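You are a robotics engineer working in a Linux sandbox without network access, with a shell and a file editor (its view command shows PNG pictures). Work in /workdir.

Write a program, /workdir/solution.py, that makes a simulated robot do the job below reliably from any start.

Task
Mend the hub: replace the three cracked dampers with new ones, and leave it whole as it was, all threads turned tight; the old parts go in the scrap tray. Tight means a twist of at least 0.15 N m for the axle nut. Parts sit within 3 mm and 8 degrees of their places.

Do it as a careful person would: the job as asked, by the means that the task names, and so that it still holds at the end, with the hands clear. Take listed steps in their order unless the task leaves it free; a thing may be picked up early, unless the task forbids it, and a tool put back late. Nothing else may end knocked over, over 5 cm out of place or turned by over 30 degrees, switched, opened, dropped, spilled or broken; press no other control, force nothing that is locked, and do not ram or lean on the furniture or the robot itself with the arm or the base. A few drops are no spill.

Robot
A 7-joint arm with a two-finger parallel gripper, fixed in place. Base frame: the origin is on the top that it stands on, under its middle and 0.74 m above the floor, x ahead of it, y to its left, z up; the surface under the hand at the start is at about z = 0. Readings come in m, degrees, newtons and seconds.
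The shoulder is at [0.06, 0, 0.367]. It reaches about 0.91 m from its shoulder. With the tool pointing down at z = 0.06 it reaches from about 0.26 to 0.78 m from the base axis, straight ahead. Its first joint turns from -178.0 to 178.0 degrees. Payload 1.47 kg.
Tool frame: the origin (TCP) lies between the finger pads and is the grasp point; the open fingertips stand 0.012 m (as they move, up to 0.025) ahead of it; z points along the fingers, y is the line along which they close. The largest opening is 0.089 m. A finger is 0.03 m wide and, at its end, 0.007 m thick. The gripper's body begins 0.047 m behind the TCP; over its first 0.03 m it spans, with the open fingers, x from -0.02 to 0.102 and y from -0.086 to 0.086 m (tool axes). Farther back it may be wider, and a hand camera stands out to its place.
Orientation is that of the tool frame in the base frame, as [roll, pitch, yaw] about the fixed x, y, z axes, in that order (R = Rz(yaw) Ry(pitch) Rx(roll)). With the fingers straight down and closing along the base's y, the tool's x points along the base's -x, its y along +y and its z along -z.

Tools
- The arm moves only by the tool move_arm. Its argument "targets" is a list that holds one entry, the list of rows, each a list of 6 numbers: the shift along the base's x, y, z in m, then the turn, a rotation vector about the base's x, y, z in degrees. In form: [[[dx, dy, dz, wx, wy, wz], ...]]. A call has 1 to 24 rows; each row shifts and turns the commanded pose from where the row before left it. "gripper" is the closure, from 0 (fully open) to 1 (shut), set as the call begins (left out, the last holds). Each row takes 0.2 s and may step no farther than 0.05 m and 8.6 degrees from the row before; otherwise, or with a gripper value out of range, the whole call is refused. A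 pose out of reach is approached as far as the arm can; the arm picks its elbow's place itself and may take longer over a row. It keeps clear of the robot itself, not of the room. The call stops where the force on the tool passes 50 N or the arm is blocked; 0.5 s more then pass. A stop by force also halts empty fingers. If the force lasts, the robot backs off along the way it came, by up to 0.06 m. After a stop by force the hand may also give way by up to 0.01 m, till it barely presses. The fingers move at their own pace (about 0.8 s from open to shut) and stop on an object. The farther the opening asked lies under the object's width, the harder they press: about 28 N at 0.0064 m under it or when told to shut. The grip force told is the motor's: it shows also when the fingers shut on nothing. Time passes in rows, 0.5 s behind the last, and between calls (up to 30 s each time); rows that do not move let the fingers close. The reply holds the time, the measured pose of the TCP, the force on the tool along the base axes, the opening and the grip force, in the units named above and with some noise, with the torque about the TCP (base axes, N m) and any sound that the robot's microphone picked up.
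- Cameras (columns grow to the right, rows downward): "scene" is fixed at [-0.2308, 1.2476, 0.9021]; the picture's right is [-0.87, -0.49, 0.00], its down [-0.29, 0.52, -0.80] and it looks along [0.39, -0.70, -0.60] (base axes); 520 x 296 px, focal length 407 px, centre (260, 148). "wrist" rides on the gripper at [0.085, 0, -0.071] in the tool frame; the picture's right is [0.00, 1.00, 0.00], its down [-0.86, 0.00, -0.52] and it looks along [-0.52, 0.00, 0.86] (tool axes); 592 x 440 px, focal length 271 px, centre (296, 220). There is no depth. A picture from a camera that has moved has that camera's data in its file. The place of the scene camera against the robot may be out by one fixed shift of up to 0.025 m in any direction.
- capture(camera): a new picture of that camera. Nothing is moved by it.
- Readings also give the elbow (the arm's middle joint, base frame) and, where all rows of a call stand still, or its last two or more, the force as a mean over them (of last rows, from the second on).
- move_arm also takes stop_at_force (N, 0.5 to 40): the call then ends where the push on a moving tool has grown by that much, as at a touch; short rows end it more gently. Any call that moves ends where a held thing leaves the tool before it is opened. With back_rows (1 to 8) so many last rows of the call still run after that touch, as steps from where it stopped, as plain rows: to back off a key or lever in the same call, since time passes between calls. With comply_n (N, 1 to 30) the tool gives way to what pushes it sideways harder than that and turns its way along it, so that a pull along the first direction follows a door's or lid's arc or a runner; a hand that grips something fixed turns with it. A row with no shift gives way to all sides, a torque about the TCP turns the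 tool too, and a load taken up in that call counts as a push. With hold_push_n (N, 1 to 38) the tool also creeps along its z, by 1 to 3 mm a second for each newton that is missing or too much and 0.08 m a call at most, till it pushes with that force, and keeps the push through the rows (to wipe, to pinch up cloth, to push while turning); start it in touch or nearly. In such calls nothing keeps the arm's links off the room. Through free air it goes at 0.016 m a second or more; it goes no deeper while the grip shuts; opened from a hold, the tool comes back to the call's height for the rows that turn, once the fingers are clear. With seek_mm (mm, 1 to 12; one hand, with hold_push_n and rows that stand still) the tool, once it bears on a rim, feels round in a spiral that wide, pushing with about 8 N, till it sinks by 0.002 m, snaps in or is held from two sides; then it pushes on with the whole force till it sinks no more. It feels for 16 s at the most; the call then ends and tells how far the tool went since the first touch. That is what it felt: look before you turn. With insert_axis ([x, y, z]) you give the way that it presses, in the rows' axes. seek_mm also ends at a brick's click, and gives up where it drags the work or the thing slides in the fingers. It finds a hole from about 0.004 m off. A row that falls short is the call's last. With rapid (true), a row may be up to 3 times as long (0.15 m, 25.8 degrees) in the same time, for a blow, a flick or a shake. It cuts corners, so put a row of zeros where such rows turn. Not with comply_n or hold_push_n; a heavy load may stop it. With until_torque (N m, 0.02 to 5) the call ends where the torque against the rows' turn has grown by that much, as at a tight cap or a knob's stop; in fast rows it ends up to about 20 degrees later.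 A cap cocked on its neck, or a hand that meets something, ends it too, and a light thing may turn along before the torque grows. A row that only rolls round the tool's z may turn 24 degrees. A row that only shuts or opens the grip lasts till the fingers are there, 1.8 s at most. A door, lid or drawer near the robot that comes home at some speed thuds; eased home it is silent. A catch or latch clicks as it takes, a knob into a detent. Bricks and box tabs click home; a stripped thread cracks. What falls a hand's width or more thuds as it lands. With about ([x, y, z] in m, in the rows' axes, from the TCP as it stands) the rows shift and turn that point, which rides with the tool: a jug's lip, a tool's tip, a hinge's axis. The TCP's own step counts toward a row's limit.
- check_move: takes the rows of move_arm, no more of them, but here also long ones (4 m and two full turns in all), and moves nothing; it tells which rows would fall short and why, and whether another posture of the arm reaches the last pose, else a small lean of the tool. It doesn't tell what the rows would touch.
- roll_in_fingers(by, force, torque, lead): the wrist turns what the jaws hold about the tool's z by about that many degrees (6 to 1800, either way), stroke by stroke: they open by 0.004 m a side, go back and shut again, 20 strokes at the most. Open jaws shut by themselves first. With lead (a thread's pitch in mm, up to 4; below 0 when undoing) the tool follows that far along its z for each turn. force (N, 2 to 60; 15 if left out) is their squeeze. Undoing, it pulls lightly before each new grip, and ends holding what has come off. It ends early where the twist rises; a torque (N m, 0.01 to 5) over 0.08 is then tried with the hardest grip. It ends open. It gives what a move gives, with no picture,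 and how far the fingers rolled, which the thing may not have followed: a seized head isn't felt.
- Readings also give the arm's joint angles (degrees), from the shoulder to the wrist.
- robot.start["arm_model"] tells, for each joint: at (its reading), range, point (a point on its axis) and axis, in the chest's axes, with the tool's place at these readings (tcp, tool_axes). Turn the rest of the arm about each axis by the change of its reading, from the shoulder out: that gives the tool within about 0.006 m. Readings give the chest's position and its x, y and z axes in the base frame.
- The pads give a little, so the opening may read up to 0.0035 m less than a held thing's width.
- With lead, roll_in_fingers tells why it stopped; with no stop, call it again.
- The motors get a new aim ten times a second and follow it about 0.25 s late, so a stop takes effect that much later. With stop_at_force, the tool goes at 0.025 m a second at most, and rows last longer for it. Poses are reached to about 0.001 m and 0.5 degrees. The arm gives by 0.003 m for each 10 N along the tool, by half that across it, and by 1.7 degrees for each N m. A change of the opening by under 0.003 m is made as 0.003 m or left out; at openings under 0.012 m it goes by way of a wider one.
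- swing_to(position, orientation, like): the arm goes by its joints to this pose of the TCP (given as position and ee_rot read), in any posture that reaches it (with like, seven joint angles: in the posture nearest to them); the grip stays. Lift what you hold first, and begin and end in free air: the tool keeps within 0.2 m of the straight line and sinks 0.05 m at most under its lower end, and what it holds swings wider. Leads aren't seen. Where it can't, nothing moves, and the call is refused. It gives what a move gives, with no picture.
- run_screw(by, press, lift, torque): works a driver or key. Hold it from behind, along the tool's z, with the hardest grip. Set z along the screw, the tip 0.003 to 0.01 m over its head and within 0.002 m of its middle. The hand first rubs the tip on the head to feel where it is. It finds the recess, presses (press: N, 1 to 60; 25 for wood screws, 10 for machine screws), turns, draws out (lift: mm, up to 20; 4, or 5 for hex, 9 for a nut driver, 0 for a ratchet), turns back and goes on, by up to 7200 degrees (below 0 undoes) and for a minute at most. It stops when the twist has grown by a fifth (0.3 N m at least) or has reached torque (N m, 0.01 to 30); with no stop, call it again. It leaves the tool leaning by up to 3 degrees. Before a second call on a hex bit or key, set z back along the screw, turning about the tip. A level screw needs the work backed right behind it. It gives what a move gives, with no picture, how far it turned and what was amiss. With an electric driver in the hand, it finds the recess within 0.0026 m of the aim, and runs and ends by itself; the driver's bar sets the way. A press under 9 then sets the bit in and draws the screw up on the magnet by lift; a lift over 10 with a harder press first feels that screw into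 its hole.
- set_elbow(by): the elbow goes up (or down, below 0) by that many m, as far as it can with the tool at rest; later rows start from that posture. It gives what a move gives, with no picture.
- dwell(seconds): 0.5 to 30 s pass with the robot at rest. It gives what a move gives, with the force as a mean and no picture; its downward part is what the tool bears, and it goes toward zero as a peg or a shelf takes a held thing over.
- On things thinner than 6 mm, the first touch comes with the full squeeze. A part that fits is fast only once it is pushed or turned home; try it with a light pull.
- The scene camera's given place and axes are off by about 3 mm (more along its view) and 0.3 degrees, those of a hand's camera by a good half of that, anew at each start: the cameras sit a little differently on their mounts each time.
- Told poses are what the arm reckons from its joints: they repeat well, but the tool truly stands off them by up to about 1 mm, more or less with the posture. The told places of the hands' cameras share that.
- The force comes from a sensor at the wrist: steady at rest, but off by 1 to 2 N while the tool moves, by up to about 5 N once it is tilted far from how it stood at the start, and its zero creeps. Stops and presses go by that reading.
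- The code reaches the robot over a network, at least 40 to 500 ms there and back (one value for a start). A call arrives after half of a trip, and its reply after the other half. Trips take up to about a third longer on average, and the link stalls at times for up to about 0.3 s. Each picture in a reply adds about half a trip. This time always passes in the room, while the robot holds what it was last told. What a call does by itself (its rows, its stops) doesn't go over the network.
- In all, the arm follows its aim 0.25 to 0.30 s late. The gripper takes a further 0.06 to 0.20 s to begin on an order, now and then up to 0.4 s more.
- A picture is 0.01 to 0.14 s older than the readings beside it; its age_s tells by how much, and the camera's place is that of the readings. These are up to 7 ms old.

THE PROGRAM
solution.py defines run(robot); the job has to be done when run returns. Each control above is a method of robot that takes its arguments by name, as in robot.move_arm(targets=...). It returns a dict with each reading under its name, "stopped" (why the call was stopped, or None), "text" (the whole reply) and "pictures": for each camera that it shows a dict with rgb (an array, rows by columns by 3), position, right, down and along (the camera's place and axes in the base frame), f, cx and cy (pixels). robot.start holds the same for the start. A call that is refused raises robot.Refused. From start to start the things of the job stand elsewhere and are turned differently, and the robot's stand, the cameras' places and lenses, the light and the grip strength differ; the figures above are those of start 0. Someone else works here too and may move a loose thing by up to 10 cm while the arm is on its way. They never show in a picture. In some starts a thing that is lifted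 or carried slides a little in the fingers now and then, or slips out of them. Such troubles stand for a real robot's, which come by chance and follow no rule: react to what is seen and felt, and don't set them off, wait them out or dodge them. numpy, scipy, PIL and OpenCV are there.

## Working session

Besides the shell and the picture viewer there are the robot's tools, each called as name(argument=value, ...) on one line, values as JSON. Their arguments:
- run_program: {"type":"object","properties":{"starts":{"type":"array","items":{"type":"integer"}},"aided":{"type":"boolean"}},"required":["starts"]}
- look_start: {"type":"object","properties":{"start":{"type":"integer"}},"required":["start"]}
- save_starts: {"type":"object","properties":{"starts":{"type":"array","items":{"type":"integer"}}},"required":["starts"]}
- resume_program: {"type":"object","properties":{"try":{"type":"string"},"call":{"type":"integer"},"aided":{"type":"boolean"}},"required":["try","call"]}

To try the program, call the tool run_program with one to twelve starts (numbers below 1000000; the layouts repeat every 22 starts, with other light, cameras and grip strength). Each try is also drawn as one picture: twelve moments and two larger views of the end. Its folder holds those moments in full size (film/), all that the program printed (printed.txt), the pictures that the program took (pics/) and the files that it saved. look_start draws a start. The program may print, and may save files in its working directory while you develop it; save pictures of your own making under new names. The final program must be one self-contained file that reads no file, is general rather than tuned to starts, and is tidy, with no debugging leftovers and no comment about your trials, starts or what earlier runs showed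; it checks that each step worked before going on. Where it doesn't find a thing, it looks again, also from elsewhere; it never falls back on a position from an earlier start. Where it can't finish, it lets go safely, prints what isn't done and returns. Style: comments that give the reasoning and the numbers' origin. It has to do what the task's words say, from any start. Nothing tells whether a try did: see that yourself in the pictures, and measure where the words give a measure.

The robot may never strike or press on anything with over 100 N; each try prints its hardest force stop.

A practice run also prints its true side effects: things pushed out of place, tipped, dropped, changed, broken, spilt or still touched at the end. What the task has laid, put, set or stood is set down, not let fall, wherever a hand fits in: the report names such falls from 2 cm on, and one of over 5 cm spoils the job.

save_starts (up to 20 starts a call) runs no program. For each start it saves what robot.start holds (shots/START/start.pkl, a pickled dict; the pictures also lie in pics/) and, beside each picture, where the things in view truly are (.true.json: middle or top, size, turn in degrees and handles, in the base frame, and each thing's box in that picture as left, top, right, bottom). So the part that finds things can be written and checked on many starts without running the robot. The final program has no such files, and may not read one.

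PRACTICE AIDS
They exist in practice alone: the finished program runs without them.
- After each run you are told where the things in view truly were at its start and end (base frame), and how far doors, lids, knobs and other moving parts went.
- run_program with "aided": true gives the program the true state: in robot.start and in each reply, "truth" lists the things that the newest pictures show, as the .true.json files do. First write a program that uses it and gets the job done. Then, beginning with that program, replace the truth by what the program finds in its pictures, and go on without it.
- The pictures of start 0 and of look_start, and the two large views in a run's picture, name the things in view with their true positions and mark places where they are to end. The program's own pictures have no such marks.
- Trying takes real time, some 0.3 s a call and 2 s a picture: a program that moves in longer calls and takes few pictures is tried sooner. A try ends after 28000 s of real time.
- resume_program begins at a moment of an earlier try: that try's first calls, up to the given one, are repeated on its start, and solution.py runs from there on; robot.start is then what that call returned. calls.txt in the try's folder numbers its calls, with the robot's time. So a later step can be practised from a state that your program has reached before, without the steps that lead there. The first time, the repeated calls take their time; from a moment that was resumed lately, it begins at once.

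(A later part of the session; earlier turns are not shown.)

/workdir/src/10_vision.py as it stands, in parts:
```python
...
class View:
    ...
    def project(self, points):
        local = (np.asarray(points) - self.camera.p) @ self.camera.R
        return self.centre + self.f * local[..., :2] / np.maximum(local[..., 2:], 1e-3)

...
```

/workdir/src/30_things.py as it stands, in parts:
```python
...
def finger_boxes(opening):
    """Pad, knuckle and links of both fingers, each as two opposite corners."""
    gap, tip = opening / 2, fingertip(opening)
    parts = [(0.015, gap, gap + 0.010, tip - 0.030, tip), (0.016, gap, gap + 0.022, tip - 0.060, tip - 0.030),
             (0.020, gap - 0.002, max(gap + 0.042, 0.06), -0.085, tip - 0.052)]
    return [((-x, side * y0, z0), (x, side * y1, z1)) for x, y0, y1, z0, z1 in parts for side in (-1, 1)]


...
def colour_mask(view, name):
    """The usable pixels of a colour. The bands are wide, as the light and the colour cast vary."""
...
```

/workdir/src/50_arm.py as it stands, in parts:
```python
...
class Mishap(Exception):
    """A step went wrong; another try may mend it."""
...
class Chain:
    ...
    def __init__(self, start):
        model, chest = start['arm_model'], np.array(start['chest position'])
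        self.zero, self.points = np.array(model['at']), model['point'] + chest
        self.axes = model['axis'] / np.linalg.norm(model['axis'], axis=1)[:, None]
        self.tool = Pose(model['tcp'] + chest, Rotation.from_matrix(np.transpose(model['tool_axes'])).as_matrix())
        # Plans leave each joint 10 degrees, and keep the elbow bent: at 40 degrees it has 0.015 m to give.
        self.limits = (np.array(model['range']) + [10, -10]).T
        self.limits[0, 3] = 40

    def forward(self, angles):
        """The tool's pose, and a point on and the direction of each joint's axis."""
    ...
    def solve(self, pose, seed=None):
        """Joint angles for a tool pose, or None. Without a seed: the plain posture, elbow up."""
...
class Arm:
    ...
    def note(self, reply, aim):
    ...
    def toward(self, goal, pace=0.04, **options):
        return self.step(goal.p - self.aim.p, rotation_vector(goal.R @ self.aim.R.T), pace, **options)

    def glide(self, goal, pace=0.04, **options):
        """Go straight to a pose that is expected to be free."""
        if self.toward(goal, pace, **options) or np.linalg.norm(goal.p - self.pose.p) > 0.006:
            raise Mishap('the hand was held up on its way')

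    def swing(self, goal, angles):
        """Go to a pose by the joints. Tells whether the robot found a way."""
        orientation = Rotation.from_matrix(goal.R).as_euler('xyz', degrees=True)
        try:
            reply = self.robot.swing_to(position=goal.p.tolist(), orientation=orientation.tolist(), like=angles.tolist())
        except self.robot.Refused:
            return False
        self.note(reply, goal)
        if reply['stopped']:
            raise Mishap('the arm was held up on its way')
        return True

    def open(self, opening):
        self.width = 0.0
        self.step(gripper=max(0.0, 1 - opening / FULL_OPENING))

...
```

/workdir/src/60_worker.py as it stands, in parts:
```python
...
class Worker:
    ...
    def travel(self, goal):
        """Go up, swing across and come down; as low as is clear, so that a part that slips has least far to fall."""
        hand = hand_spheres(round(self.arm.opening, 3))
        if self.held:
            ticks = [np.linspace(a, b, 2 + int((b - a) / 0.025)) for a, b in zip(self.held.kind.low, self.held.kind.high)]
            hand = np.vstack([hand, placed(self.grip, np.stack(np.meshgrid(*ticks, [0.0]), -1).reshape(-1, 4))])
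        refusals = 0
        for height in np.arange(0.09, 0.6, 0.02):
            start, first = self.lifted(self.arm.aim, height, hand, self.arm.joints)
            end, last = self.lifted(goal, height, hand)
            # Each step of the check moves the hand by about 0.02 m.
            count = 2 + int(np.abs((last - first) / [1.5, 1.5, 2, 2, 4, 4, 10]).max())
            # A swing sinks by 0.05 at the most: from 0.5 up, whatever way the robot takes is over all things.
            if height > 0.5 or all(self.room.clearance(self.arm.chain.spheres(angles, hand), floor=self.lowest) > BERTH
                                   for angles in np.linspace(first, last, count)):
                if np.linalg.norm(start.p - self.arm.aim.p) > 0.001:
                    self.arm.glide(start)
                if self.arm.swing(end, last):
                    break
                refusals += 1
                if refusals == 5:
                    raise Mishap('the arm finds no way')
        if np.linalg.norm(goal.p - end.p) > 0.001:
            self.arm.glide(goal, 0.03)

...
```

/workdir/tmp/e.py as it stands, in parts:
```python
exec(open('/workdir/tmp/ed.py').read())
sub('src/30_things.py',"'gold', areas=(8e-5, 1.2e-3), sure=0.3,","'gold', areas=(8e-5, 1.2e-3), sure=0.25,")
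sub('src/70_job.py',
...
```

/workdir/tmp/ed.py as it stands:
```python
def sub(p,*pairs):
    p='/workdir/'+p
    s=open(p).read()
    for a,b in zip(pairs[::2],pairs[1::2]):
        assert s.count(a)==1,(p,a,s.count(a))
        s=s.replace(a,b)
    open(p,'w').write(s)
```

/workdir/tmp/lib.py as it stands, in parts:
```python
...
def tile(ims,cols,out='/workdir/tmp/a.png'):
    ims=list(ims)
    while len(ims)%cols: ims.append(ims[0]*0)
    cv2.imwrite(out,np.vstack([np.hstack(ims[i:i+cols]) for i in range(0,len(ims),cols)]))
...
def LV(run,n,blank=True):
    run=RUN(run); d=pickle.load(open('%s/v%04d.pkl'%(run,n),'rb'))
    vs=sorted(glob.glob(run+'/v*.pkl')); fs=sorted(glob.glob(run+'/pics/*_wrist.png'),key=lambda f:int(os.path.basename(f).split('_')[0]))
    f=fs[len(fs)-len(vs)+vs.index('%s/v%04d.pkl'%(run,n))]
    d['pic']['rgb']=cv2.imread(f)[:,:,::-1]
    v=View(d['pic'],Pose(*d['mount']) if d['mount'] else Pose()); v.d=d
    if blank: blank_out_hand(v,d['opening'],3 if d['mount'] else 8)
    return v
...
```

```bash
cd /workdir && cat src/70_job.py; cat dev.py; cat devcfg.py; cat build.sh; ls src; cat src/0*.py
```

```text
# ---------------------------------------------------------------------------------------------
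# The job.

LEAD = 0.00125  # the axle's thread rises this much in a turn
# The nut is turned in strokes from one side of the wrist's range to the other, by whole flats.
STROKE = 240
# Parts have about 0.0008 of room in their places: feeling round in steps of 0.0011 cannot miss.
NUDGES = 0.0011 * np.array(sorted(((x, y, 0) for x in range(-3, 4) for y in range(-1, 2)),
                                  key=lambda n: n[0] ** 2 + 1.5 * n[1] ** 2)[:15])


class HubJob(Worker):
    def __init__(self, robot):
        super().__init__(robot)
        self.hub, self.tray, self.board, self.leaflet = (
            self.room.add(Thing(blocks, Pose(), False)) for blocks in (HUB_BLOCKS, TRAY_BLOCKS, BOARD_BLOCKS, LEAFLET_BLOCKS))
        self.nut, self.spacer, self.sprocket, *dampers = (
            self.room.add(Part(kind, Pose())) for kind in [NUT, SPACER, SPROCKET] + 3 * [OLD_DAMPER] + 3 * [NEW_DAMPER])
        self.cracked, self.spares = dampers[:3], dampers[3:]
        self.overviews = []
        # Where each part belongs, in the hub's frame.
        self.homes = {part: Pose(z * UP) for part, z in
                      ((self.nut, NUT_SEAT), (self.spacer, SPACER_SEAT), (self.sprocket, SPROCKET_SEAT))}
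        for k, pair in enumerate(zip(self.cracked, self.spares)):
            self.homes.update(dict.fromkeys(pair, Pose.upright(POCKET_RADIUS * level(120 * k) + POCKET_FLOOR * UP, 120 * k)))

    def steps(self):
        """The spares are found before the hub is opened, so that it is not left open for want of them."""
        def each(verb, action, parts):
            return [(verb.format(part.kind.name), functools.partial(action, part)) for part in parts]

        stack = [self.nut, self.spacer, self.sprocket]
        return ([('find the things', self.survey), ('measure the hub', self.measure_hub)]
                + each('find a {}', self.find_spare, self.spares)
                + each('take the {} off', self.put_aside, stack)
                + [('find the pockets', self.find_pockets)]
                + each('put a {} in the tray', self.scrap, self.cracked)
                + each('fit a {}', self.fit_part, self.spares)
                + each('put the {} back', self.fit_part, stack[:0:-1])
                + [('screw the axle nut on tight', self.screw_on), ('check the tray', self.check_scrap)])

    def home(self, part):
        return self.hub.pose @ self.homes[part]

    # -- Finding

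    def survey(self):
        """Find the hub by its ring of bolts, and round it the tray, the board and the leaflet."""
        start = azimuth(self.arm.pose.p)
        sides = iter((0, 30, -30, 60, -60, 90, -90, 15, -15))
        while not self.hub.known:
            side = next(sides, None)
            if side is None:
                raise Mishap('the hub is not to be found')
            view = self.overview(start + side)
            self.overviews.append(view)
            for pose in find_bolt_circle(view, SPROCKET_SEAT)[:1]:
                self.hub.pose, rating, _ = fit(CLOSED_HUB, pose.shifted(-SPROCKET_SEAT * UP), [view], FLAT)
                self.hub.known = rating > 0.4
        hub, shift = self.hub.pose.p, 3 * len(self.overviews) % 11
        self.overviews += [self.overview(azimuth(hub) + side + shift) for side in (-40, -5, 30)]
        self.room.map_bench(self.overviews)
        for thing, finder in ((self.tray, find_tray), (self.board, find_board), (self.leaflet, find_leaflet)):
            thing.pose, score = finder(self.overviews, hub, 0.45)
            thing.known = score > 1.0
        if not (self.tray.known and self.board.known and self.leaflet.known):
            raise Mishap('the tray, the board or the leaflet is not to be found')
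        self.room.out_of_bounds.append(self.leaflet)
        self.lowest = 0.045

    def measure_hub(self):
        """Views from all round and from two heights agree only with the camera's true seat, so they give that too."""
        views, centre = [], self.hub.pose.p
        for height, side in ((0.30, 0), (0.17, -90), (0.17, 0), (0.17, 90)):
            self.travel(Pose(centre + height * UP, pointing_down(azimuth(centre) + side)))
            views.append(self.look())
        pose, rating, mount = fit(CLOSED_HUB, self.hub.pose, views, [0.005, 0.005, 0, 0, 0, 3], (10, 8, 6, 4, 3, 2, 1.5),
                                  mount_slack=[0.002, 0.002, 0.003, 0.2, 0.2, 0.2])
        if rating < 0.5:
            raise Mishap('the hub does not look as it should')
        self.hub.pose, self.mount = pose, mount
        for part in (self.spacer, self.sprocket):
            part.pose, part.known, part.fitted = self.home(part), True, True
        if not self.is_fitted(self.nut, views):
            raise Mishap('the axle nut is not to be seen')

    def is_fitted(self, part, views):
        """Whether the views show the part in its place (the nut: anywhere on the thread).

        A part that is seen there, or hung up just over it, is known from then on.
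        """
        kind, home = part.kind, self.home(part)
        poses = [home]
        if part in (self.nut, self.sprocket):
            poses = [home @ Pose.upright(z * UP, yaw) for z in (0, 0.004, 0.008, 0.013) for yaw in range(-30, 30, 10)]
        pose, rating = best_fit(kind.fitted_shape, poses, views, 0.001, [0.0005, 0.0005, 0.002, 0, 0, 3])
        part.known = rating > kind.sure and span(pose.p, home.p) < 0.003
        part.fitted = part.known and (part is self.nut or pose.p[2] < home.p[2] + 0.003)
        if part.fitted and part is not self.nut:
            part.pose = home
        elif part.known:
            part.pose = Pose([*home.p[:2], max(pose.p[2], home.p[2])], pose.R)
        return part.fitted

    def hub_views(self):
        return [view for view in (self.look_at(self.hub.pose.p + 0.08 * UP, 0.19, side) for side in (-60, 60)) if view]

    def locate_part(self, part):
        """Make sure that a part's place is known. One that was lost over the hub may have dropped into its place."""
        if part.known or part is self.held:
            return
        if span(part.pose.p, self.hub.pose.p) < 0.08:
            self.is_fitted(part, self.hub_views())
            # Steel on steel, the spacer is hard to tell from the bearing under it: the jaws feel for it.
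            if part is self.spacer and part.known:
                with contextlib.suppress(Mishap):
                    self.pinch(part)
                self.recover()
        if not part.known:
            self.find(part)

    def find_spare(self, part):
        part.pose = self.board.pose
        self.find(part, self.overviews)

    def find_pockets(self):
        """The pockets lie under every other bolt of the sprocket: the cracked dampers show which."""
        views = self.hub_views()

        def rating(hub):
            return sum(rate(OLD_DAMPER.fitted_shape, hub @ self.homes[part], views) for part in self.cracked)

        other = self.hub.pose @ Pose.upright((0, 0, 0), 60)
        if rating(other) > rating(self.hub.pose):
            self.hub.pose, self.homes[self.sprocket] = other, Pose.upright(SPROCKET_SEAT * UP, -60)
        for part in self.cracked:
            part.pose = self.home(part)
        if not any([self.is_fitted(part, views) for part in self.cracked]):
            raise Mishap('the cracked dampers are not to be seen')

    # -- Taking apart

    def take(self, part):
        """Have the part in hand, clear of the hub."""
        if part is self.held:
            return
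        on_axle = span(part.pose.p, self.hub.pose.p) < 0.005
        if part is self.nut and part.fitted:
            self.pinch(part, -STROKE / 2)
            self.unscrew()
        else:
            self.pinch(part)
        self.lift(part, AXLE_TOP + 0.01 if on_axle else part.kind.bottom(part.pose) + 0.035)

    def park(self):
        """Set the held part down on the bare bench, where the hand has room for the other parts too."""
        others = [part.middle for part in self.homes if part.known and not part.fitted and part not in self.cracked]
        radius = np.abs(self.held.kind.high[:2]).max()
        self.set_down(self.room.free_places(radius, self.hub.pose.p, [self.hub.pose.p] + others))

    def put_aside(self, part):
        self.locate_part(part)
        if part is self.held or self.hub.gaps(part.middle[None])[0] < 0.04 + part.kind.high[0]:
            self.take(part)
            self.park()

    def in_tray(self, part):
        x, y, z = self.tray.pose.inverse() @ part.middle
        return part.known and abs(x) < 0.09 and abs(y) < 0.07 and z < TRAY_RIM

    def locate_tray(self):
        """The tray is loose, and may have been moved with all that is in it. Gives the view of it."""
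        before = self.tray.pose
        view = self.look_at(before.p, 0.3) or self.overview(azimuth(before.p))
        pose, score = find_tray([view], before.p, 0.15)
        pose = Pose.upright(pose.p, before.yaw + wrap(pose.yaw - before.yaw, 180))
        if score > 1.0 and (span(pose.p, before.p) > 0.012 or abs(wrap(pose.yaw - before.yaw)) > 7):
            for part in filter(self.in_tray, self.homes):
                part.pose = pose @ before.inverse() @ part.pose
            self.tray.pose = pose
        return view

    def scrap(self, part):
        if self.held is None or self.balked is not None:
            self.locate_tray()
        self.locate_part(part)
        if self.in_tray(part):
            return
        self.take(part)
        # The tray's ends are filled first, which leaves most room for the fingers.
        spots = [(abs(y) / 2 - abs(x), self.tray.pose @ [x, y, TRAY_FLOOR])
                 for x in np.linspace(-0.06, 0.06, 9) for y in np.linspace(-0.04, 0.04, 5)]
        self.set_down(spots)
        if not self.in_tray(part):
            raise Mishap('a cracked damper is not in the tray')

    # -- Putting together

    def can_seat(self):
        """Whether the held part sits about as in a seating grasp, so that the fingers will clear the hub."""
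        tool, wanted = self.grip.inverse(), seating_grasps(self.held.kind)[0]
        facing = len(self.held.kind.headings) > 1 or abs(tool.yaw) < 15
        return (facing and angle_between(tool.R[:, 2], -UP) < 12 and span(tool.p, wanted.p) < 0.01
                and -0.004 < tool.p[2] - wanted.p[2] < 0.008 and abs(self.arm.width - self.held.kind.width) < 0.004)

    def take_for_seating(self, part):
        """A part that lies badly or far off is first set down nearer and more upright; twice is enough for any."""
        for _ in range(4):
            self.take(part)
            if self.can_seat():
                return
            self.park()
        raise Mishap(f'the {part.kind.name} will not come upright')

    def seat(self, goal, entry, depth):
        """Lower the held part till its bottom is at `depth` or under; at the height `entry` it goes in or meets a rim."""
        def tool(height, nudge=(0, 0, 0), yaw=0):
            pose = Pose([*goal.p[:2], height], turn(UP, yaw) @ goal.R) @ self.grip.inverse()
            return pose.shifted(pose.R @ nudge)

        def goes_down(height, *offsets):
            self.arm.toward(tool(height + 0.005, *offsets), 0.004, stop_at_force=TOUCH + 4)
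            self.arm.toward(tool(goal.p[2] - 0.006, *offsets), 0.002, stop_at_force=TOUCH)
            return self.held_bottom() < depth

        part = self.held
        self.travel(tool(entry + 0.015))
        self.look()
        if not self.can_seat():
            raise Mishap(f'the {part.kind.name} has slid in the fingers')
        for nudge in NUDGES:
            if goes_down(entry, nudge):
                return
            if part is self.sprocket and self.held_bottom() < DAMPER_TOP + 0.003:
                # It is on the axle, but its lugs have missed the dampers' slots. It looks the
                # same when turned by 60 degrees, so after a fall it may be out by that much.
                other = -60 * np.sign(wrap(self.arm.pose.yaw - azimuth(goal.p)))
                for yaw in np.add.outer([0, 2.5, -2.5], [other, 0]).ravel():
                    self.arm.toward(self.arm.aim.shifted((DAMPER_TOP + 0.005 - self.held_bottom()) * UP), 0.004)
                    if goes_down(DAMPER_TOP, nudge, yaw):
                        return
                break
        # Set down and taken anew, the part sits in the fingers as it should.
        self.park()
        raise Mishap(f'the {part.kind.name} does not go in')

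    def round_goal(self, part, side):
        """The place of a part that fits at any yaw, turned so that the camera comes to this side."""
        centre = self.home(part).p
        return Pose.upright(centre, azimuth(centre) + side - self.grip.inverse().yaw)

    def fit_part(self, part):
        self.locate_part(part)
        if part.fitted:
            return
        self.take_for_seating(part)
        goal = self.round_goal(part, 0) if part is self.spacer else self.home(part)
        self.seat(goal, HUB_TOP if part in self.spares else AXLE_TOP, goal.p[2] + 0.0025)
        self.let_go()
        if not self.is_fitted(part, [self.look()]):
            raise Mishap(f'the {part.kind.name} does not sit as it should')

    # -- The nut

    def turn_nut(self, degrees, pace, **options):
        """Turn the nut (anticlockwise from above), following its thread. Tells whether the turn was stopped."""
        grip = self.arm.pose.inverse() @ self.nut.pose
        stopped = self.arm.step(LEAD * degrees / 360 * UP, degrees * UP, turn_pace=pace, rapid=True, **options)
        self.nut.pose = self.arm.pose @ grip
        return stopped

    def regrip_nut(self, side):
        """Open, turn by whole flats till the camera is at this side, and shut again."""
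        back = 60 * round((side - wrap(self.arm.pose.yaw - azimuth(self.arm.pose.p))) / 60)
        self.arm.open(NUT.width + PLAY)
        self.arm.step(rotation=back * UP, turn_pace=24)
        if abs(self.arm.shut() - NUT.width) > 0.004:
            self.nut.known = False
            raise Mishap('the jaws missed the axle nut')

    def nut_holds(self):
        """Pull by 0.003: the arm gives that much for 10 N, and a free nut weighs next to nothing."""
        before = self.arm.load()
        self.arm.step(0.003 * UP)
        holds = before - self.arm.load() > 3
        self.arm.step(-0.003 * UP)
        return holds

    def unscrew(self):
        """Ends with the nut free in the jaws. The thread holds it for about 0.008 of the axle."""
        for stroke in range(14):
            if stroke:
                self.regrip_nut(-STROKE / 2)
                self.turn_nut(STROKE, 24)
            else:
                self.turn_nut(24, 4)
                self.turn_nut(STROKE - 24, 24)
            if self.nut.pose.p[2] > NUT_SEAT + 0.005 and not self.nut_holds():
                return
        self.nut.known = False
        raise Mishap('the axle nut does not come off')

    def screw_on(self):
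        nut = self.nut
        self.locate_part(nut)
        if not nut.fitted:
            self.take_for_seating(nut)
            self.seat(self.round_goal(nut, STROKE / 2), AXLE_TOP, AXLE_TOP - 0.006)
            # Let go and taken anew, the nut is on the tool's axis.
            self.let_go()
            if not self.is_fitted(nut, self.hub_views()):
                raise Mishap('the axle nut is not on the axle')
        self.pinch(nut, STROKE / 2)
        self.arm.step(-0.001 * UP)
        for stroke in range(16):
            if stroke:
                self.regrip_nut(STROKE / 2)
            flats = self.arm.opening
            stopped = self.turn_nut(-STROKE, 12, until_torque=0.2)
            if (stopped or self.arm.opening > flats + 0.001) and self.tighten(flats):
                break
        else:
            nut.known = False
            raise Mishap('the axle nut does not tighten')
        self.arm.open(NUT.width + PLAY)
        self.arm.glide(backed_off(self.arm.aim, HOVER), 0.015)
        if not self.is_fitted(nut, self.hub_views()):
            raise Mishap('the axle nut is not to be seen')
        # A nut that binds in the upper half of its way is cocked on the thread.
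        if nut.pose.p[2] > NUT_SEAT + 0.0035:
            self.put_aside(nut)
            raise Mishap('the axle nut binds before it is down')

    def tighten(self, flats):
        """Turn on in small steps till the nut's corners pry the jaws apart, which takes about 0.3 N m."""
        twists = []
        while len(twists) < 3 or (len(twists) < 8 and self.arm.opening < flats + 0.0007):
            self.turn_nut(-2.5, 2.5)
            twists.append(self.arm.reply['moment'][2])
        # One reading is good to 0.07 N m, the mean of three to 0.04: the 0.15 that is asked is then sure.
        return np.mean(twists[-3:]) > 0.23

    def check_scrap(self):
        view = self.locate_tray()
        for part in self.cracked:
            if part.known:
                part.pose, rating = best_fit(part.kind.shape, [part.pose], [view], 0.008, FLAT)
                part.known = rating > part.kind.sure
        for part in self.cracked:
            if not self.in_tray(part):
                self.scrap(part)

    # -- The whole

    def persist(self, step):
        """Try a step till it works, ten times at the most. Gives what went wrong last, or None."""
        trouble = None
        for _ in range(10):
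            try:
                if trouble:
                    self.recover()
                step()
                return None
            except (Mishap, self.arm.robot.Refused) as mishap:
                trouble = mishap
        return trouble

    def stand_back(self):
        """Set down what is still held, and lift the hand clear."""
        if self.persist(lambda: self.held and self.park()) and self.held:
            self.arm.step(-self.held_bottom() * UP, pace=0.004, stop_at_force=TOUCH)
            self.let_go()
        self.arm.toward(self.lifted(self.arm.aim, 0.25, hand_spheres(FULL_OPENING), self.arm.joints)[0])


def run(robot):
    job = HubJob(robot)
    steps = job.steps()
    for i, (_, step) in enumerate(steps):
        trouble = job.persist(step)
        if trouble:
            print(f'Stopped, as {trouble}. Not done:', '; '.join(name for name, _ in steps[i:]))
            job.persist(job.recover)
            break
    else:
        print('The hub is mended.')
    job.persist(job.stand_back)


# ===================================== development harness =====================================
import pickle, os, sys, traceback
EXTRA = None
DROPS = None       # {kind name: chance per carry}
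RESUME = None      # path of a state file
STOP_AFTER = None  # index of the last step
exec(open('/workdir/devcfg.py').read()) if os.path.exists('/workdir/devcfg.py') else None
LOG = open('log.txt', 'w', buffering=1)
D = dict(n=0, t=0, depth=0, truth=[], pics=0, job=None, notes=[])
def log(*a): print('%6.1f %4d' % (D['t'], D['n']), '  ' * D['depth'], *a, file=LOG)
def fp(p): return '(%.1f %.1f %.1f | y%.1f t%.1f)' % (*(p.p * 1000), p.yaw, p.tilt)
def fg(p): return '(%.2f %.2f %.2f | %s)' % (*(p.p * 1000), rotation_vector(p.R @ np.diag([1., -1, -1]) @ turn(UP, -round(heading_of((p.R @ np.diag([1., -1, -1]))[:, 0]) / 15) * 15)).round(1))
NAMES = {'spacer': 'spacer collar', 'sprocket': 'rear sprocket'}
def truth_of(kind, pose):
    mid = pose @ kind.middle
    c = [t for t in D['truth'] if t['name'] == NAMES.get(kind.name, kind.name) and 'centre' in t]
    if not c: return ''
    t = min(c, key=lambda t: np.linalg.norm(t['centre'] - mid))
    return 'TRUTH d=%s yaw %s tilt %s' % (((mid - t['centre']) * 1000).round(1), t['yaw'], t['tilt'])
RNG = np.random.default_rng()
def dropping(robot, name, kw):
    job = D['job']
    if not (DROPS and job and job.held and job.arm.width and name in ('swing_to', 'move_arm') and 'gripper' not in kw): return None
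    if D.get('carried') is not job.held:
        D['carried'] = job.held
        D['countdown'] = RNG.choice([0, 1, 2, 2, 2, 2, 3, 4, 5]) if RNG.random() < DROPS.get(job.held.kind.name, 0) else -1
    D['countdown'] -= 1
    if D['countdown'] != -1: return None
    u = RNG.uniform(0.1, 1); D['carried'] = None
    if name == 'swing_to':
        pose = job.arm.chain.forward(job.arm.joints + u * (np.array(kw['like']) - job.arm.joints))[0]
        robot.swing_to(position=pose.p.tolist(), orientation=Rotation.from_matrix(pose.R).as_euler('xyz', degrees=True).tolist(), like=(job.arm.joints + u * (np.array(kw['like']) - job.arm.joints)).tolist())
        d = np.array(kw['position']) - pose.p; d = d / max(np.linalg.norm(d), 0.08) * 0.02
        rows = [[*d[:2].round(4).tolist(), 0, 0, 0, 0]] * 3
    else:
        rows = kw['targets'][0]
        robot.move_arm(**{**kw, 'targets': [rows[:max(1, int(u * len(rows)))]]}); rows = [[0] * 6]
    r0 = robot.move_arm(targets=[rows], gripper=max(0, 1 - (job.arm.opening + 0.004) / FULL_OPENING))
    r = robot.move_arm(targets=[[[0] * 6]], gripper=1.0); D['n'] += 2; r['stopped'] = 'injected'
    D['notes'].append('DROP %s z%.0f r%.0f' % (job.held.kind.name, 1000 * job.held.kind.bottom(Pose(r0['position'], job.arm.pose.R) @ job.grip), 1000 * span(r0['position'], job.hub.pose.p))); log('!!!!', D['notes'][-1])
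    return r
class Spy:
    def __init__(s, robot): s._r = robot; s.start = robot.start; s.Refused = robot.Refused
    def __getattr__(s, name):
        f = getattr(s._r, name)
        def call(**kw):
            try: r = dropping(s._r, name, kw) or f(**kw)
            except s._r.Refused as e:
                log('REFUSED', name, e, kw); D['notes'].append('#%d REF' % D['n']); raise
            D['n'] += 1
            if 'truth' in r: D['truth'] = r['truth']
            if name == 'capture':
                job = D['job']; D['pics'] += 1
                pic = dict(r['pictures']['wrist']); pic.pop('rgb')
                pickle.dump(dict(pic=pic, truth=r.get('truth'), opening=job.arm.opening, n=D['n'], mount=job.mount and (job.mount.p, job.mount.R),
                                 held=job.held and job.held.kind.name, grip=job.held and (job.grip.p, job.grip.R)), open('v%04d.pkl' % D['n'], 'wb'))
                log('capture')
            else:
                D['t'] = r['t']
                extra = [l for l in r['text'].split('\n') if not l.startswith(('t:', 'position', 'ee_rot', 'force', 'mean force', 'moment', 'grip_w', 'finger_f', 'joint angles', 'elbow', 'chest', 'joints allow'))]
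                arg = {k: round(v, 2) for k, v in kw.items() if k not in ('targets', 'position', 'orientation', 'like')}
                if 'targets' in kw:
                    rows = np.array(kw['targets'][0]); arg['d'] = '%dx %s %s' % (len(rows), (rows.sum(0)[:3] * 1000).round(1), rows.sum(0)[3:].round(1))
                if 'like' in kw: arg['dq'] = int(np.abs(np.array(kw['like']) - r['joint angles']).max()); arg['q'] = np.round(r['joint angles']).astype(int).tolist()
                D['line'] = ('.', name, ' '.join('%s=%s' % x for x in arg.items()), '->', (np.array(r['position']) * 1000).round(1), 'F', r.get('mean force', r['force']), 'Mz', r['moment'][2], 'w', r['grip_width'], 'ff', r['finger_force'], ' '.join(extra).replace('the force on the tool changed by as much', 'TOUCH')[:150])
            return r
        return call
_note = Arm.note
def note(self, reply, aim):
    try: _note(self, reply, aim)
    finally:
        line = D.pop('line', None)
        if line: log(*line[:5], 'e', ((self.pose.p - self.aim.p) * 1000).round(1), *line[5:])
Arm.note = note
def traced(cls, name, after=None):
    f = getattr(cls, name)
    def g(self, *a, **k):
        log(name, *[x.kind.name for x in a if isinstance(x, Part)], *[np.round(x, 3) for x in a if isinstance(x, (np.ndarray, float, int))])
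        D['depth'] += 1
        try:
            r = f(self, *a, **k)
            if after: log('=', after(self, r, *a))
            return r
        except Mishap as e:
            if not getattr(e, 'logged', 0):
                log('MISHAP', e); e.logged = 1; D['notes'].append('%.0fs #%d %s: %s' % (D['t'], D['n'], name, e))
            raise
        finally: D['depth'] -= 1
    setattr(cls, name, g)
_best_fit, _fit = best_fit, fit
def best_fit(shape, poses, views, *a, **k):
    r = _best_fit(shape, poses, views, *a, **k); log('  best_fit', fp(r[0]), 'rating %.2f' % r[1]); return r
def _wrap_finder(f):
    def g(*a):
        r = f(*a); log(f.__name__, fp(r[0]), 'score %.2f' % r[1]); return r
    return g
find_tray, find_board, find_leaflet = map(_wrap_finder, (find_tray, find_board, find_leaflet))
_part = lambda s, r, part, *a: '%s %s %s' % (r if r is not None else '', fp(part.pose), truth_of(part.kind, part.pose))
for _n in ('confirm', 'examine'): traced(Worker, _n, _part)
traced(HubJob, 'is_fitted', _part)
traced(Worker, 'measure_grip', lambda s, r, v: '%s rate %.2f %s' % (fg(s.grip), rate(s.held.kind.held_shape, v.tool @ s.grip, [v]), truth_of(s.held.kind, v.tool @ s.grip)))
traced(Worker, 'choose_grasp', lambda s, r, *a: '%s w %.3f' % (fp(r[0]), r[1]))
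traced(HubJob, 'measure_hub', lambda s, r: '%s mount %s %s' % (fp(s.hub.pose), (s.mount.p * 1000).round(1), rotation_vector(s.mount.R).round(2)))
traced(HubJob, 'seat', lambda s, r, goal, *a: 'above goal %.1f' % ((s.held_bottom() - goal.p[2]) * 1000))
traced(Worker, 'held_bottom', lambda s, r: '%.1f' % (r * 1000))
traced(Worker, 'let_go', lambda s, r: D.update(carried=None) or '')
for _n in ('travel', 'find', 'pinch', 'lift', 'set_down', 'recover'): traced(Worker, _n)
for _n in ('survey', 'find_pockets', 'put_aside', 'scrap', 'fit_part', 'screw_on', 'check_scrap', 'locate_tray', 'locate_part', 'unscrew', 'take_for_seating'): traced(HubJob, _n)
for _n in ('nut_holds', 'tighten', 'can_seat'): traced(HubJob, _n, lambda s, r, *a: r)
def _things(job): return [(t.pose.p, t.pose.R, t.known, getattr(t, 'fitted', None)) for t in job.room.things]
def save_state(job, i):
    st = dict(i=i, n=D['n'], things=_things(job), mount=job.mount and (job.mount.p, job.mount.R), lowest=job.lowest, bare=np.packbits(job.room.bare),
              to_cloth=job.room.to_cloth.astype('f2'), to_edge=job.room.to_edge.astype('f2'), start={k: v for k, v in D['start'].items() if k != 'pictures'},
              aim=(job.arm.aim.p, job.arm.aim.R), homes=[(h.p, h.R) for h in job.homes.values()], reply={k: v for k, v in job.arm.reply.items() if k != 'pictures'})
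    import gzip; pickle.dump(st, gzip.open('state%02d.pk' % i, 'wb'))
def load_state(job, st):
    for t, (p, R, known, fitted) in zip(job.room.things, st['things']):
        t.pose, t.known = Pose(p, R), known
        if fitted is not None: t.fitted = fitted
    job.mount = st['mount'] and Pose(*st['mount']); job.lowest = st['lowest']; room = job.room
    room.bare = np.unpackbits(st['bare'])[:room.bare.size].reshape(room.bare.shape) > 0
    room.to_cloth, room.to_edge = st['to_cloth'].astype(float), st['to_edge'].astype(float); room.out_of_bounds.append(job.leaflet)
    for k, h in zip(list(job.homes), st['homes']): job.homes[k] = Pose(*h)
    job.arm.note(st['reply'], Pose(*st['aim']))
def run(robot):
    spy = Spy(robot); first = 0
    if RESUME:
        import gzip; st = pickle.load(gzip.open(RESUME)); spy.start = st['start']; D['n'] = st['n']; first = st['i']
    D['start'] = spy.start
    job = D['job'] = HubJob(spy)
    if RESUME: load_state(job, st)
    steps = job.steps()
    try:
        if EXTRA: EXTRA(job); return
        for i, (name, step) in enumerate(steps):
            if i < first: continue
            if STOP_AFTER is not None and i > STOP_AFTER: break
            save_state(job, i); log('#### STEP', i, name)
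            trouble = job.persist(step)
            if trouble:
                print('STOPPED at step', i, name, ':', trouble); job.persist(job.recover); break
        else: print('MENDED')
        save_state(job, 99)
        job.persist(job.stand_back)
    except Exception:
        log(traceback.format_exc()); print(traceback.format_exc()[-900:])
    print('; '.join(n for n in D['notes'] if not (DROPS and 'slipped' in n))[:1100])
DROPS = {'axle nut':0.55,'spacer':0.55,'sprocket':0.55,'new damper':0.35,'cracked damper':0.35}
#!/bin/bash
cd /workdir
if [ "$1" = final ]; then cat src/*.py > solution.py; else cat src/*.py dev.py > solution.py; fi
python3 -m py_compile solution.py && wc -l solution.py
10_vision.py
20_fit.py
30_things.py
40_room.py
50_arm.py
60_worker.py
70_job.pycat: 'src/0*.py': No such file or directory
```

```bash
cd /workdir && ls runs | tail -20; head -30 runs/026_start38/log.txt | cut -c1-330; grep -n "REFUSED" runs/026_start33/log.txt | head -5 | cut -c1-600; cat tmp/lib.py; cat tmp/t13.py
```

```text
024_start1
024_start10
024_start11
024_start13
024_start14
024_start16
024_start18
024_start19
024_start20
024_start3
024_start6
024_start7
025_start24
025_start30
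025_start40
025_start41
026_start32
026_start33
026_start36
026_start38
   0.0    0  #### STEP 0 find the things
   0.0    0  survey
   0.0    0    travel
   1.7    1      . move_arm d=3x [ 0.   0.  89.1] [0. 0. 0.] -> [-175.5  350.   500. ] e [0. 0. 0.] F [0.1, 0.1, -0.2] Mz 0.0 w 0.0887 ff 0.0 out of reach, approached as far as the arm can: row 3 (row 3: the arm would meet the robot's body; short by 0.01 m and 0.0 degrees)
   1.7    1      MISHAP the hand was held up on its way
   1.7    1  recover
   1.7    1  survey
   1.7    1    travel
   2.6    2      . move_arm d=1x [ 0.  0. 10.] [0. 0. 0.] -> [-175.6  349.8  501.2] e [0. 0. 0.] F [0.0, 0.0, -0.3] Mz 0.01 w 0.0887 ff 0.1 out of reach, approached as far as the arm can: row 1 (row 1: the arm would meet the robot's body; short by 0.009 m and 0.0 degrees)
   2.6    2      MISHAP the hand was held up on its way
   2.6    2  recover
   2.6    2  survey
   2.6    2    travel
   3.5    3      . move_arm d=1x [0.  0.  8.8] [0. 0. 0.] -> [-175.6  349.8  501.1] e [0. 0. 0.] F [0.1, 0.0, -0.2] Mz 0.01 w 0.0887 ff 0.0 out of reach, approached as far as the arm can: row 1 (row 1: the arm would meet the robot's body; short by 0.009 m and 0.0 degrees)
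   3.5    3      MISHAP the hand was held up on its way
   3.5    3  recover
   3.5    3  survey
   3.5    3    travel
   4.4    4      . move_arm d=1x [0.  0.  8.9] [0. 0. 0.] -> [-175.6  349.7  501.1] e [0. 0. 0.] F [0.2, 0.2, -0.2] Mz 0.01 w 0.0887 ff 0.0 out of reach, approached as far as the arm can: row 1 (row 1: the arm would meet the robot's body; short by 0.009 m and 0.0 degrees)
   4.4    4      MISHAP the hand was held up on its way
   4.4    4  recover
   4.4    4  survey
   4.4    4    travel
   5.3    5      . move_arm d=1x [0.  0.  8.9] [0. 0. 0.] -> [-175.6  349.8  501.1] e [0. 0. 0.] F [-0.2, 0.1, -0.1] Mz 0.01 w 0.0887 ff 0.1 out of reach, approached as far as the arm can: row 1 (row 1: the arm would meet the robot's body; short by 0.009 m and 0.0 degrees)
   5.3    5      MISHAP the hand was held up on its way
   5.3    5  recover
   5.3    5  survey
   5.3    5    travel
   6.3    6      . move_arm d=1x [0.  0.  8.9] [0. 0. 0.] -> [-175.6  349.8  501.1] e [0. 0. 0.] F [0.0, 0.1, 0.0] Mz 0.01 w 0.0887 ff 0.1 out of reach, approached as far as the arm can: row 1 (row 1: the arm would meet the robot's body; short by 0.009 m and 0.0 degrees)
   6.3    6      MISHAP the hand was held up on its way
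490: 468.6  249        REFUSED swing_to it found no way there; nothing moved {'position': [0.25548093138008665, 0.11420762434612948, 0.23], 'orientation': [-179.67716732936205, -0.9571201701068938, 1.1976797794681], 'like': [48.9628027532251, -49.81727468931466, -21.165966009542753, 171.0, -19.426874184411684, 57.38195964858291, 44.23013018822456]}
492: 469.9  250        REFUSED swing_to it found no way there; nothing moved {'position': [0.25548093138008665, 0.11420762434612948, 0.25], 'orientation': [-179.67716732936205, -0.9571201701068938, 1.1976797794681], 'like': [30.46020774267483, -49.85645973354006, -0.03562024925516142, 169.24507158277268, -0.243689633518325, 59.61292062350613, 29.36508099880213]}
494: 471.2  251        REFUSED swing_to it found no way there; nothing moved {'position': [0.25548093138008665, 0.11420762434612948, 0.27], 'orientation': [-179.67716732936205, -0.9571201701068938, 1.1976797794681], 'like': [30.463905901847664, -51.53536958708709, -0.030063537621520274, 166.59771870802024, -0.2298315218903933, 63.93908240842649, 29.35064112863669]}
496: 472.5  252        REFUSED swing_to it found no way there; nothing moved {'position': [0.25548093138008665, 0.11420762434612948, 0.29000000000000004], 'orientation': [-179.67716732936205, -0.9571201701068938, 1.1976797794681], 'like': [30.465852076113833, -52.66357951459144, -0.024431074133186115, 163.75880279735114, -0.21830323349033592, 67.90612293628642, 29.337480182452587]}
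498: 473.8  253        REFUSED swing_to it found no way there; nothing moved {'position': [0.25548093138008665, 0.11420762434612948, 0.31000000000000005], 'orientation': [-179.67716732936205, -0.9571201701068938, 1.1976797794681], 'like': [30.46716805230133, -53.333655995727256, -0.019552326382811708, 160.75543820165146, -0.2091679197478052, 71.5795331629806, 29.325765271036808]}
import os; os.environ['OMP_NUM_THREADS']='1'
import glob,pickle,gzip,sys
for _f in sorted(glob.glob('/workdir/src/*.py')): exec(compile(open(_f).read(),_f,'exec'))
np.set_printoptions(suppress=True,linewidth=200)
def draw(view,items,scale=3,crop=None):
    im=cv2.resize(view.rgb[:,:,::-1],None,fx=scale,fy=scale,interpolation=cv2.INTER_CUBIC)
    al=[]
    for shape,pose in items:
        idx,o=shape.edges_seen(pose.inverse()@view.camera.p)
        px=(view.project(pose@shape.points[idx])+0.5)*scale-0.5; al.append(px)
        for p,k in zip(px,o): cv2.circle(im,tuple(np.round(np.clip(p,-9999,9999)*16).astype(int).tolist()),14,(0,255,0) if k else (255,0,255),-1,cv2.LINE_AA,4)
    if crop:
        c=np.vstack(al).mean(0).astype(int); h=crop//2
        im=cv2.copyMakeBorder(im,h,h,h,h,0); c=np.clip(c,0,np.array(im.shape[1::-1])-crop); im=im[c[1]:c[1]+crop,c[0]:c[0]+crop]
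    return im
def tile(ims,cols,out='/workdir/tmp/a.png'):
    ims=list(ims)
    while len(ims)%cols: ims.append(ims[0]*0)
    cv2.imwrite(out,np.vstack([np.hstack(ims[i:i+cols]) for i in range(0,len(ims),cols)]))
def RUN(r): return glob.glob('/workdir/runs/%s*'%r)[0] if not r.startswith('/') else r
def LV(run,n,blank=True):
    run=RUN(run); d=pickle.load(open('%s/v%04d.pkl'%(run,n),'rb'))
    vs=sorted(glob.glob(run+'/v*.pkl')); fs=sorted(glob.glob(run+'/pics/*_wrist.png'),key=lambda f:int(os.path.basename(f).split('_')[0]))
    f=fs[len(fs)-len(vs)+vs.index('%s/v%04d.pkl'%(run,n))]
    d['pic']['rgb']=cv2.imread(f)[:,:,::-1]
    v=View(d['pic'],Pose(*d['mount']) if d['mount'] else Pose()); v.d=d
    if blank: blank_out_hand(v,d['opening'],3 if d['mount'] else 8)
    return v
class Fake:
    class Refused(Exception): pass
    def __init__(s,start): s.start=start
def JOB(run,i):
    st=pickle.load(gzip.open('%s/state%02d.pk'%(RUN(run),i))); job=HubJob(Fake(st['start']))
    for t,(p,R,known,fitted) in zip(job.room.things,st['things']):
        t.pose,t.known=Pose(p,R),known
        if fitted is not None: t.fitted=fitted
    job.mount=st['mount'] and Pose(*st['mount']); job.lowest=st['lowest']; room=job.room
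    room.bare=np.unpackbits(st['bare'])[:room.bare.size].reshape(room.bare.shape)>0
    room.to_cloth,room.to_edge=st['to_cloth'].astype(float),st['to_edge'].astype(float); room.out_of_bounds.append(job.leaflet)
    for k,h in zip(list(job.homes),st['homes']): job.homes[k]=Pose(*h)
    job.arm.note(st['reply'],Pose(*st['aim'])); return job
exec(open('/workdir/tmp/lib.py').read())
import time
def attitudes(step,period,lowest):
    out=[]
    for tilt in np.arange(0,lowest+1,step):
        n=max(1,round(360*np.sin(np.radians(tilt))/step))
        for a in np.arange(n)*360/n:
            out+=[turn(level(a),tilt)@turn(UP,y) for y in np.arange(0,period,step)]
    return np.array(out)
def search(kind,marks,Rs,views,place,within,cell,blur,K):
    size=np.linalg.norm(marks,axis=1).max()
    m=int(size/cell)+2; n=np.round(np.array(within)/cell).astype(int)
    grid=np.stack(np.meshgrid(*[np.arange(-k-m,k+m+1)*cell for k in n],indexing='ij'),-1)+place
    vol=0
    for v in views:
        s=blur*v.f/np.linalg.norm(v.camera.p-place)
        img=cv2.GaussianBlur(np.where(v.usable,colour_mask(v,kind.colour),0.5 if kind is not SPROCKET else 0).astype(np.float32),(0,0),s)
        vol=vol+v.sample(img,v.project(grid))
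    res=[]
    a,b,c=2*n+1
    for R in Rs:
        tot=sum(vol[i:i+a,j:j+b,k:k+c] for i,j,k in np.round(marks@R.T/cell).astype(int)+m)
        idx=np.unravel_index(tot.argmax(),tot.shape)
        res.append((tot[idx]/len(marks)/len(views),Pose(place+(idx-n)*cell,R)@Pose(-kind.middle)))
    return sorted(res,key=lambda r:-r[0])[:K]
ims=[]
for run,ns,name,place in (('026_start32',(312,314,334,336),'d',(0.185,-0.521,0.07)),('026_start36',(394,396,408,410),'d',(0.24,0.45,0.07)),('026_start32',(655,657,659,661),'s',(0.2,-0.42,0.05))):
    vs=[LV(run,n) for n in ns]; kind=NEW_DAMPER if name=='d' else SPROCKET
    if name=='s': use=vs[1:]
    else: use=vs[1:]
    t=time.time()
    if name=='d':
        marks=kind.shape.corners-kind.middle; marks=np.unique(np.round(marks*0.97/0.003),axis=0)*0.003 if 0 else np.array([(x,y*s,z) for x,y in LOBE_FACE for s in (1,-1) for z in (0.001,0.0227)])-kind.middle
        Rs=attitudes(15,360,90); res=search(kind,marks,Rs,use,np.array(place),(0.016,0.016,0.02),0.002,0.0015,100)
    else:
        marks=np.array([BOLT_RADIUS*level(a)+0.027*UP for a in range(0,360,60)])-kind.middle
        Rs=attitudes(10,60,90); res=search(kind,marks,Rs,use,np.array(place),(0.08,0.08,0.06),0.004,0.004,30)
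    print(len(marks),len(Rs),'search %.1fs'%(time.time()-t)); t=time.time()
    out=[]
    for i,(s,p) in enumerate(res):
        q=fit(kind.shape,p,use,LOOSE,(8,5,3,2))[0]; out.append((rate(kind.shape,q,use),i,s,q))
    print('fit %.1fs'%(time.time()-t)); out.sort(key=lambda o:-o[0])
    tr=min([x for x in vs[1].d['truth'] if x['name'].endswith(kind.name)],key=lambda x:np.linalg.norm(np.array(x['centre'])-place))
    print(tr['centre'],tr['tilt'])
    for r,i,s,q in out[:8]: print('  %.2f rank %d %.2f'%(r,i,s),(q@kind.middle).round(4),'tilt %.0f yaw %.0f'%(q.tilt,q.yaw))
    ims+=[draw(v,[(kind.shape,out[0][3])],3 if name=='d' else 1.5,360) for v in vs]
tile(ims,4)
```

```bash
cd /workdir && sed -n 455,492p runs/026_start33/log.txt | cut -c1-260; grep -c REFUSED runs/*/log.txt | grep -v ":0"
```

```text
 443.9  235        . move_arm gripper=0.23 d=1x [0. 0. 0.] [0. 0. 0.] -> [199.2 180.8  42.6] e [ 0.4  0.3 -0.1] F [0.39, 0.13, 0.38] Mz 0.02 w 0.0677 ff 0.2 
 445.5  236        . move_arm d=4x [-0.7 -0.5 60. ] [0. 0. 0.] -> [197.8 180.1 102.5] e [-0.3  0.1 -0.2] F [0.2, 0.2, 0.0] Mz 0.01 w 0.0677 ff 0.1 
 445.5  236        = 
 445.5  236      confirm cracked damper
 445.5  237        capture
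 445.5  237          best_fit (192.7 178.2 4.0 | y23.3 t0.0) rating 0.68
 445.5  237        =  (192.7 178.2 4.0 | y23.3 t0.0) TRUTH d=[-0.3  0.2 -0.1] yaw 23.0 tilt 0
 445.5  237  #### STEP 11 put a cracked damper in the tray
 445.5  237  scrap cracked damper
 445.5  237    locate_tray
 445.5  237      travel
 448.1  238        . move_arm d=4x [  0.    0.  127.3] [0. 0. 0.] -> [197.9 179.6 229.9] e [-0.2 -0.4 -0.1] F [0.6, 0.1, 0.6] Mz 0.02 w 0.0677 ff 0.1 
 449.6  239        . swing_to dq=0 q=[44, -45, 0, 164, 0, 61, -1] -> [235.4 170.2 268.8] e [ 0.7 -0.  -0. ] F [0.1, -0.3, 0.0] Mz 0.01 w 0.0677 ff 0.1 
 449.6  240      capture
 449.6  240      find_tray (209.0 143.6 0.0 | y87.9 t0.0) score 1.75
 449.6  240    locate_part cracked damper
 449.6  240    pinch cracked damper
 449.6  240      choose_grasp cracked damper 0
 449.6  240        = (7.5 -0.0 38.0 | y-0.0 t180.0) w 0.053
 449.6  240      travel
 454.6  241        . swing_to dq=5 q=[-42, 10, 100, 153, -20, 30, -160] -> [233.6 302.6 149.8] e [-0.1  0.2 -0.2] F [0.3, 0.0, 0.4] Mz 0.01 w 0.0677 ff 0.1 
 455.6  242        . move_arm d=1x [ 0.  0. -6.] [0. 0. 0.] -> [233.9 302.4 144.7] e [ 0.2 -0.   0.7] F [0.2, 0.0, 0.4] Mz 0.02 w 0.0677 ff 0.1 
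 456.6  243      . move_arm gripper=0.22 d=1x [0. 0. 0.] [0. 0. 0.] -> [233.8 302.6 144.8] e [0.1 0.2 0.8] F [0.53, -0.11, 0.46] Mz 0.02 w 0.0677 ff 0.0 
 458.4  244      . move_arm stop_at_force=4.0 d=5x [  0.   0. -25.] [0. 0. 0.] -> [233.9 302.7 119.6] e [0.2 0.3 0.6] F [0.4, -0.1, 0.7] Mz 0.02 w 0.0677 ff 0.0 
 461.0  245      . move_arm stop_at_force=4.0 d=9x [  0.   0. -35.] [0. 0. 0.] -> [233.4 302.7  84.3] e [-0.3  0.3  0.3] F [0.2, 0.1, 0.9] Mz 0.03 w 0.0677 ff 0.0 
 463.1  246      . move_arm gripper=1.0 d=1x [0. 0. 0.] [0. 0. 0.] -> [233.6 302.6  84.8] e [-0.1  0.2  0.8] F [0.47, -0.09, 0.87] Mz 0.03 w 0.0521 ff 27.7 
 463.1  246    lift cracked damper 0.081
 464.7  247      . move_arm d=3x [ 0.  0. 35.] [0. 0. 0.] -> [234.1 302.4 119.7] e [ 0.4 -0.   0.7] F [0.4, 0.0, -0.4] Mz 0.02 w 0.0521 ff 27.4 
 464.7  248      capture
 464.7  248      measure_grip
 464.7  248          best_fit (238.3 308.4 80.8 | y-125.0 t1.6) rating 0.74
 464.7  248        = (-7.58 0.09 38.67 | [-0.3 -1.  -0.2]) rate 0.73 TRUTH d=[-0.8  0.3 -0.5] yaw -125.0 tilt 0
 464.7  248    set_down
 464.7  248      travel
 468.6  249        . move_arm d=3x [  0.   0. 111.] [0. 0. 0.] -> [233.9 302.4 229.7] e [ 0.2 -0.  -0.3] F [0.3, 0.2, 0.2] Mz 0.02 w 0.0521 ff 27.2 
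 468.6  249        REFUSED swing_to it found no way there; nothing moved {'position': [0.25548093138008665, 0.11420762434612948, 0.23], 'orientation': [-179.67716732936205, -0.9571201701068938, 1.1976797794681], 'like': [48.9628027532251, -49.81727468931466, -
 469.9  250        . move_arm d=1x [ 0.  0. 20.] [0. 0. 0.] -> [233.6 302.4 250.4] e [-0.1 -0.   0.4] F [0.3, 0.1, 0.2] Mz 0.02 w 0.0521 ff 27.7 
 469.9  250        REFUSED swing_to it found no way there; nothing moved {'position': [0.25548093138008665, 0.11420762434612948, 0.25], 'orientation': [-179.67716732936205, -0.9571201701068938, 1.1976797794681], 'like': [30.46020774267483, -49.85645973354006, 
runs/016_start2/log.txt:1
runs/020_start1/log.txt:144
runs/020_start10/log.txt:144
runs/020_start11/log.txt:144
runs/020_start3/log.txt:144
runs/020_start6/log.txt:144
runs/020_start9/log.txt:144
runs/026_start33/log.txt:90
```

```bash
cd /workdir && cat > tmp/e1.py <<'EOF'
exec(open('/workdir/tmp/ed.py').read())
sub('src/30_things.py', "(0.016, gap, gap + 0.022, tip - 0.060, tip - 0.030),", "(0.016, gap + 0.002, gap + 0.022, tip - 0.060, tip - 0.030),")
sub('src/50_arm.py', '''        # Plans leave each joint 10 degrees, and keep the elbow bent: at 40 degrees it has 0.015 m to give.
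        self.limits = (np.array(model['range']) + [10, -10]).T
''', '''        # Plans leave each joint 10 degrees but the last, which needs nearly its whole turn for the
        # three pockets. They keep the elbow bent: at 40 degrees it has 0.015 m to give.
        self.limits = np.transpose(model['range']) + np.outer([1, -1], [10] * 6 + [3])
''', '''    def swing(self, goal, angles):
        """Go to a pose by the joints. Tells whether the robot found a way."""
''', '''    def swing(self, goal, angles, halvings=2):
        """Go to a pose by the joints. Tells whether the robot found a way."""
''', '''        except self.robot.Refused:
            return False
        self.note(reply, goal)
''', '''        except self.robot.Refused:
            # The robot refuses a way that sags, as it does between unlike postures: prop up its middle.
            half = (self.joints + angles) / 2
            middle = self.chain.forward(half)[0]
            middle.p[2] = max(middle.p[2], self.aim.p[2], goal.p[2])
            half = self.chain.solve(middle, half)
            return (halvings > 0 and half is not None
                    and self.swing(middle, half, halvings - 1) and self.swing(goal, angles, halvings - 1))
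        self.note(reply, goal)
''')
sub('src/60_worker.py', '''                if np.linalg.norm(start.p - self.arm.aim.p) > 0.001:
                    self.arm.glide(start)
''', '''                # Beside its mast the robot cuts the rise short; it is then high enough as it is.
                if np.linalg.norm(start.p - self.arm.aim.p) > 0.001 and self.arm.toward(start):
                    raise Mishap('the hand was held up on its way')
''')
EOF
cat tmp/ed.py; python3 tmp/e1.py; cat > tmp/t14.py <<'EOF'
exec(open('/workdir/tmp/lib.py').read())
ims=[]
for run,ns,place in (('026_start32',(312,314,334,336),(0.182,-0.522,0.066)),('026_start36',(394,396,408,410),(0.239,0.448,0.072))):
    vs=[LV(run,n) for n in ns]
    for k in (0,1):
        for v in vs:
            c=v.project(np.array(place)).astype(int)
            im=np.clip(v.rgb[:,:,::-1]*1.5,0,255).astype(np.uint8) if k==0 else cv2.cvtColor(colour_mask(v,'black').astype(np.uint8)*255,cv2.COLOR_GRAY2BGR)
            im=cv2.copyMakeBorder(im,80,80,80,80,0)[c[1]:c[1]+160,c[0]:c[0]+160]
            ims.append(cv2.resize(im,None,fx=2,fy=2,interpolation=cv2.INTER_CUBIC))
tile(ims,4)
EOF
python3 tmp/t14.py
```

```text
def sub(p,*pairs):
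    p='/workdir/'+p
    s=open(p).read()
    for a,b in zip(pairs[::2],pairs[1::2]):
        assert s.count(a)==1,(p,a,s.count(a))
        s=s.replace(a,b)
    open(p,'w').write(s)
```

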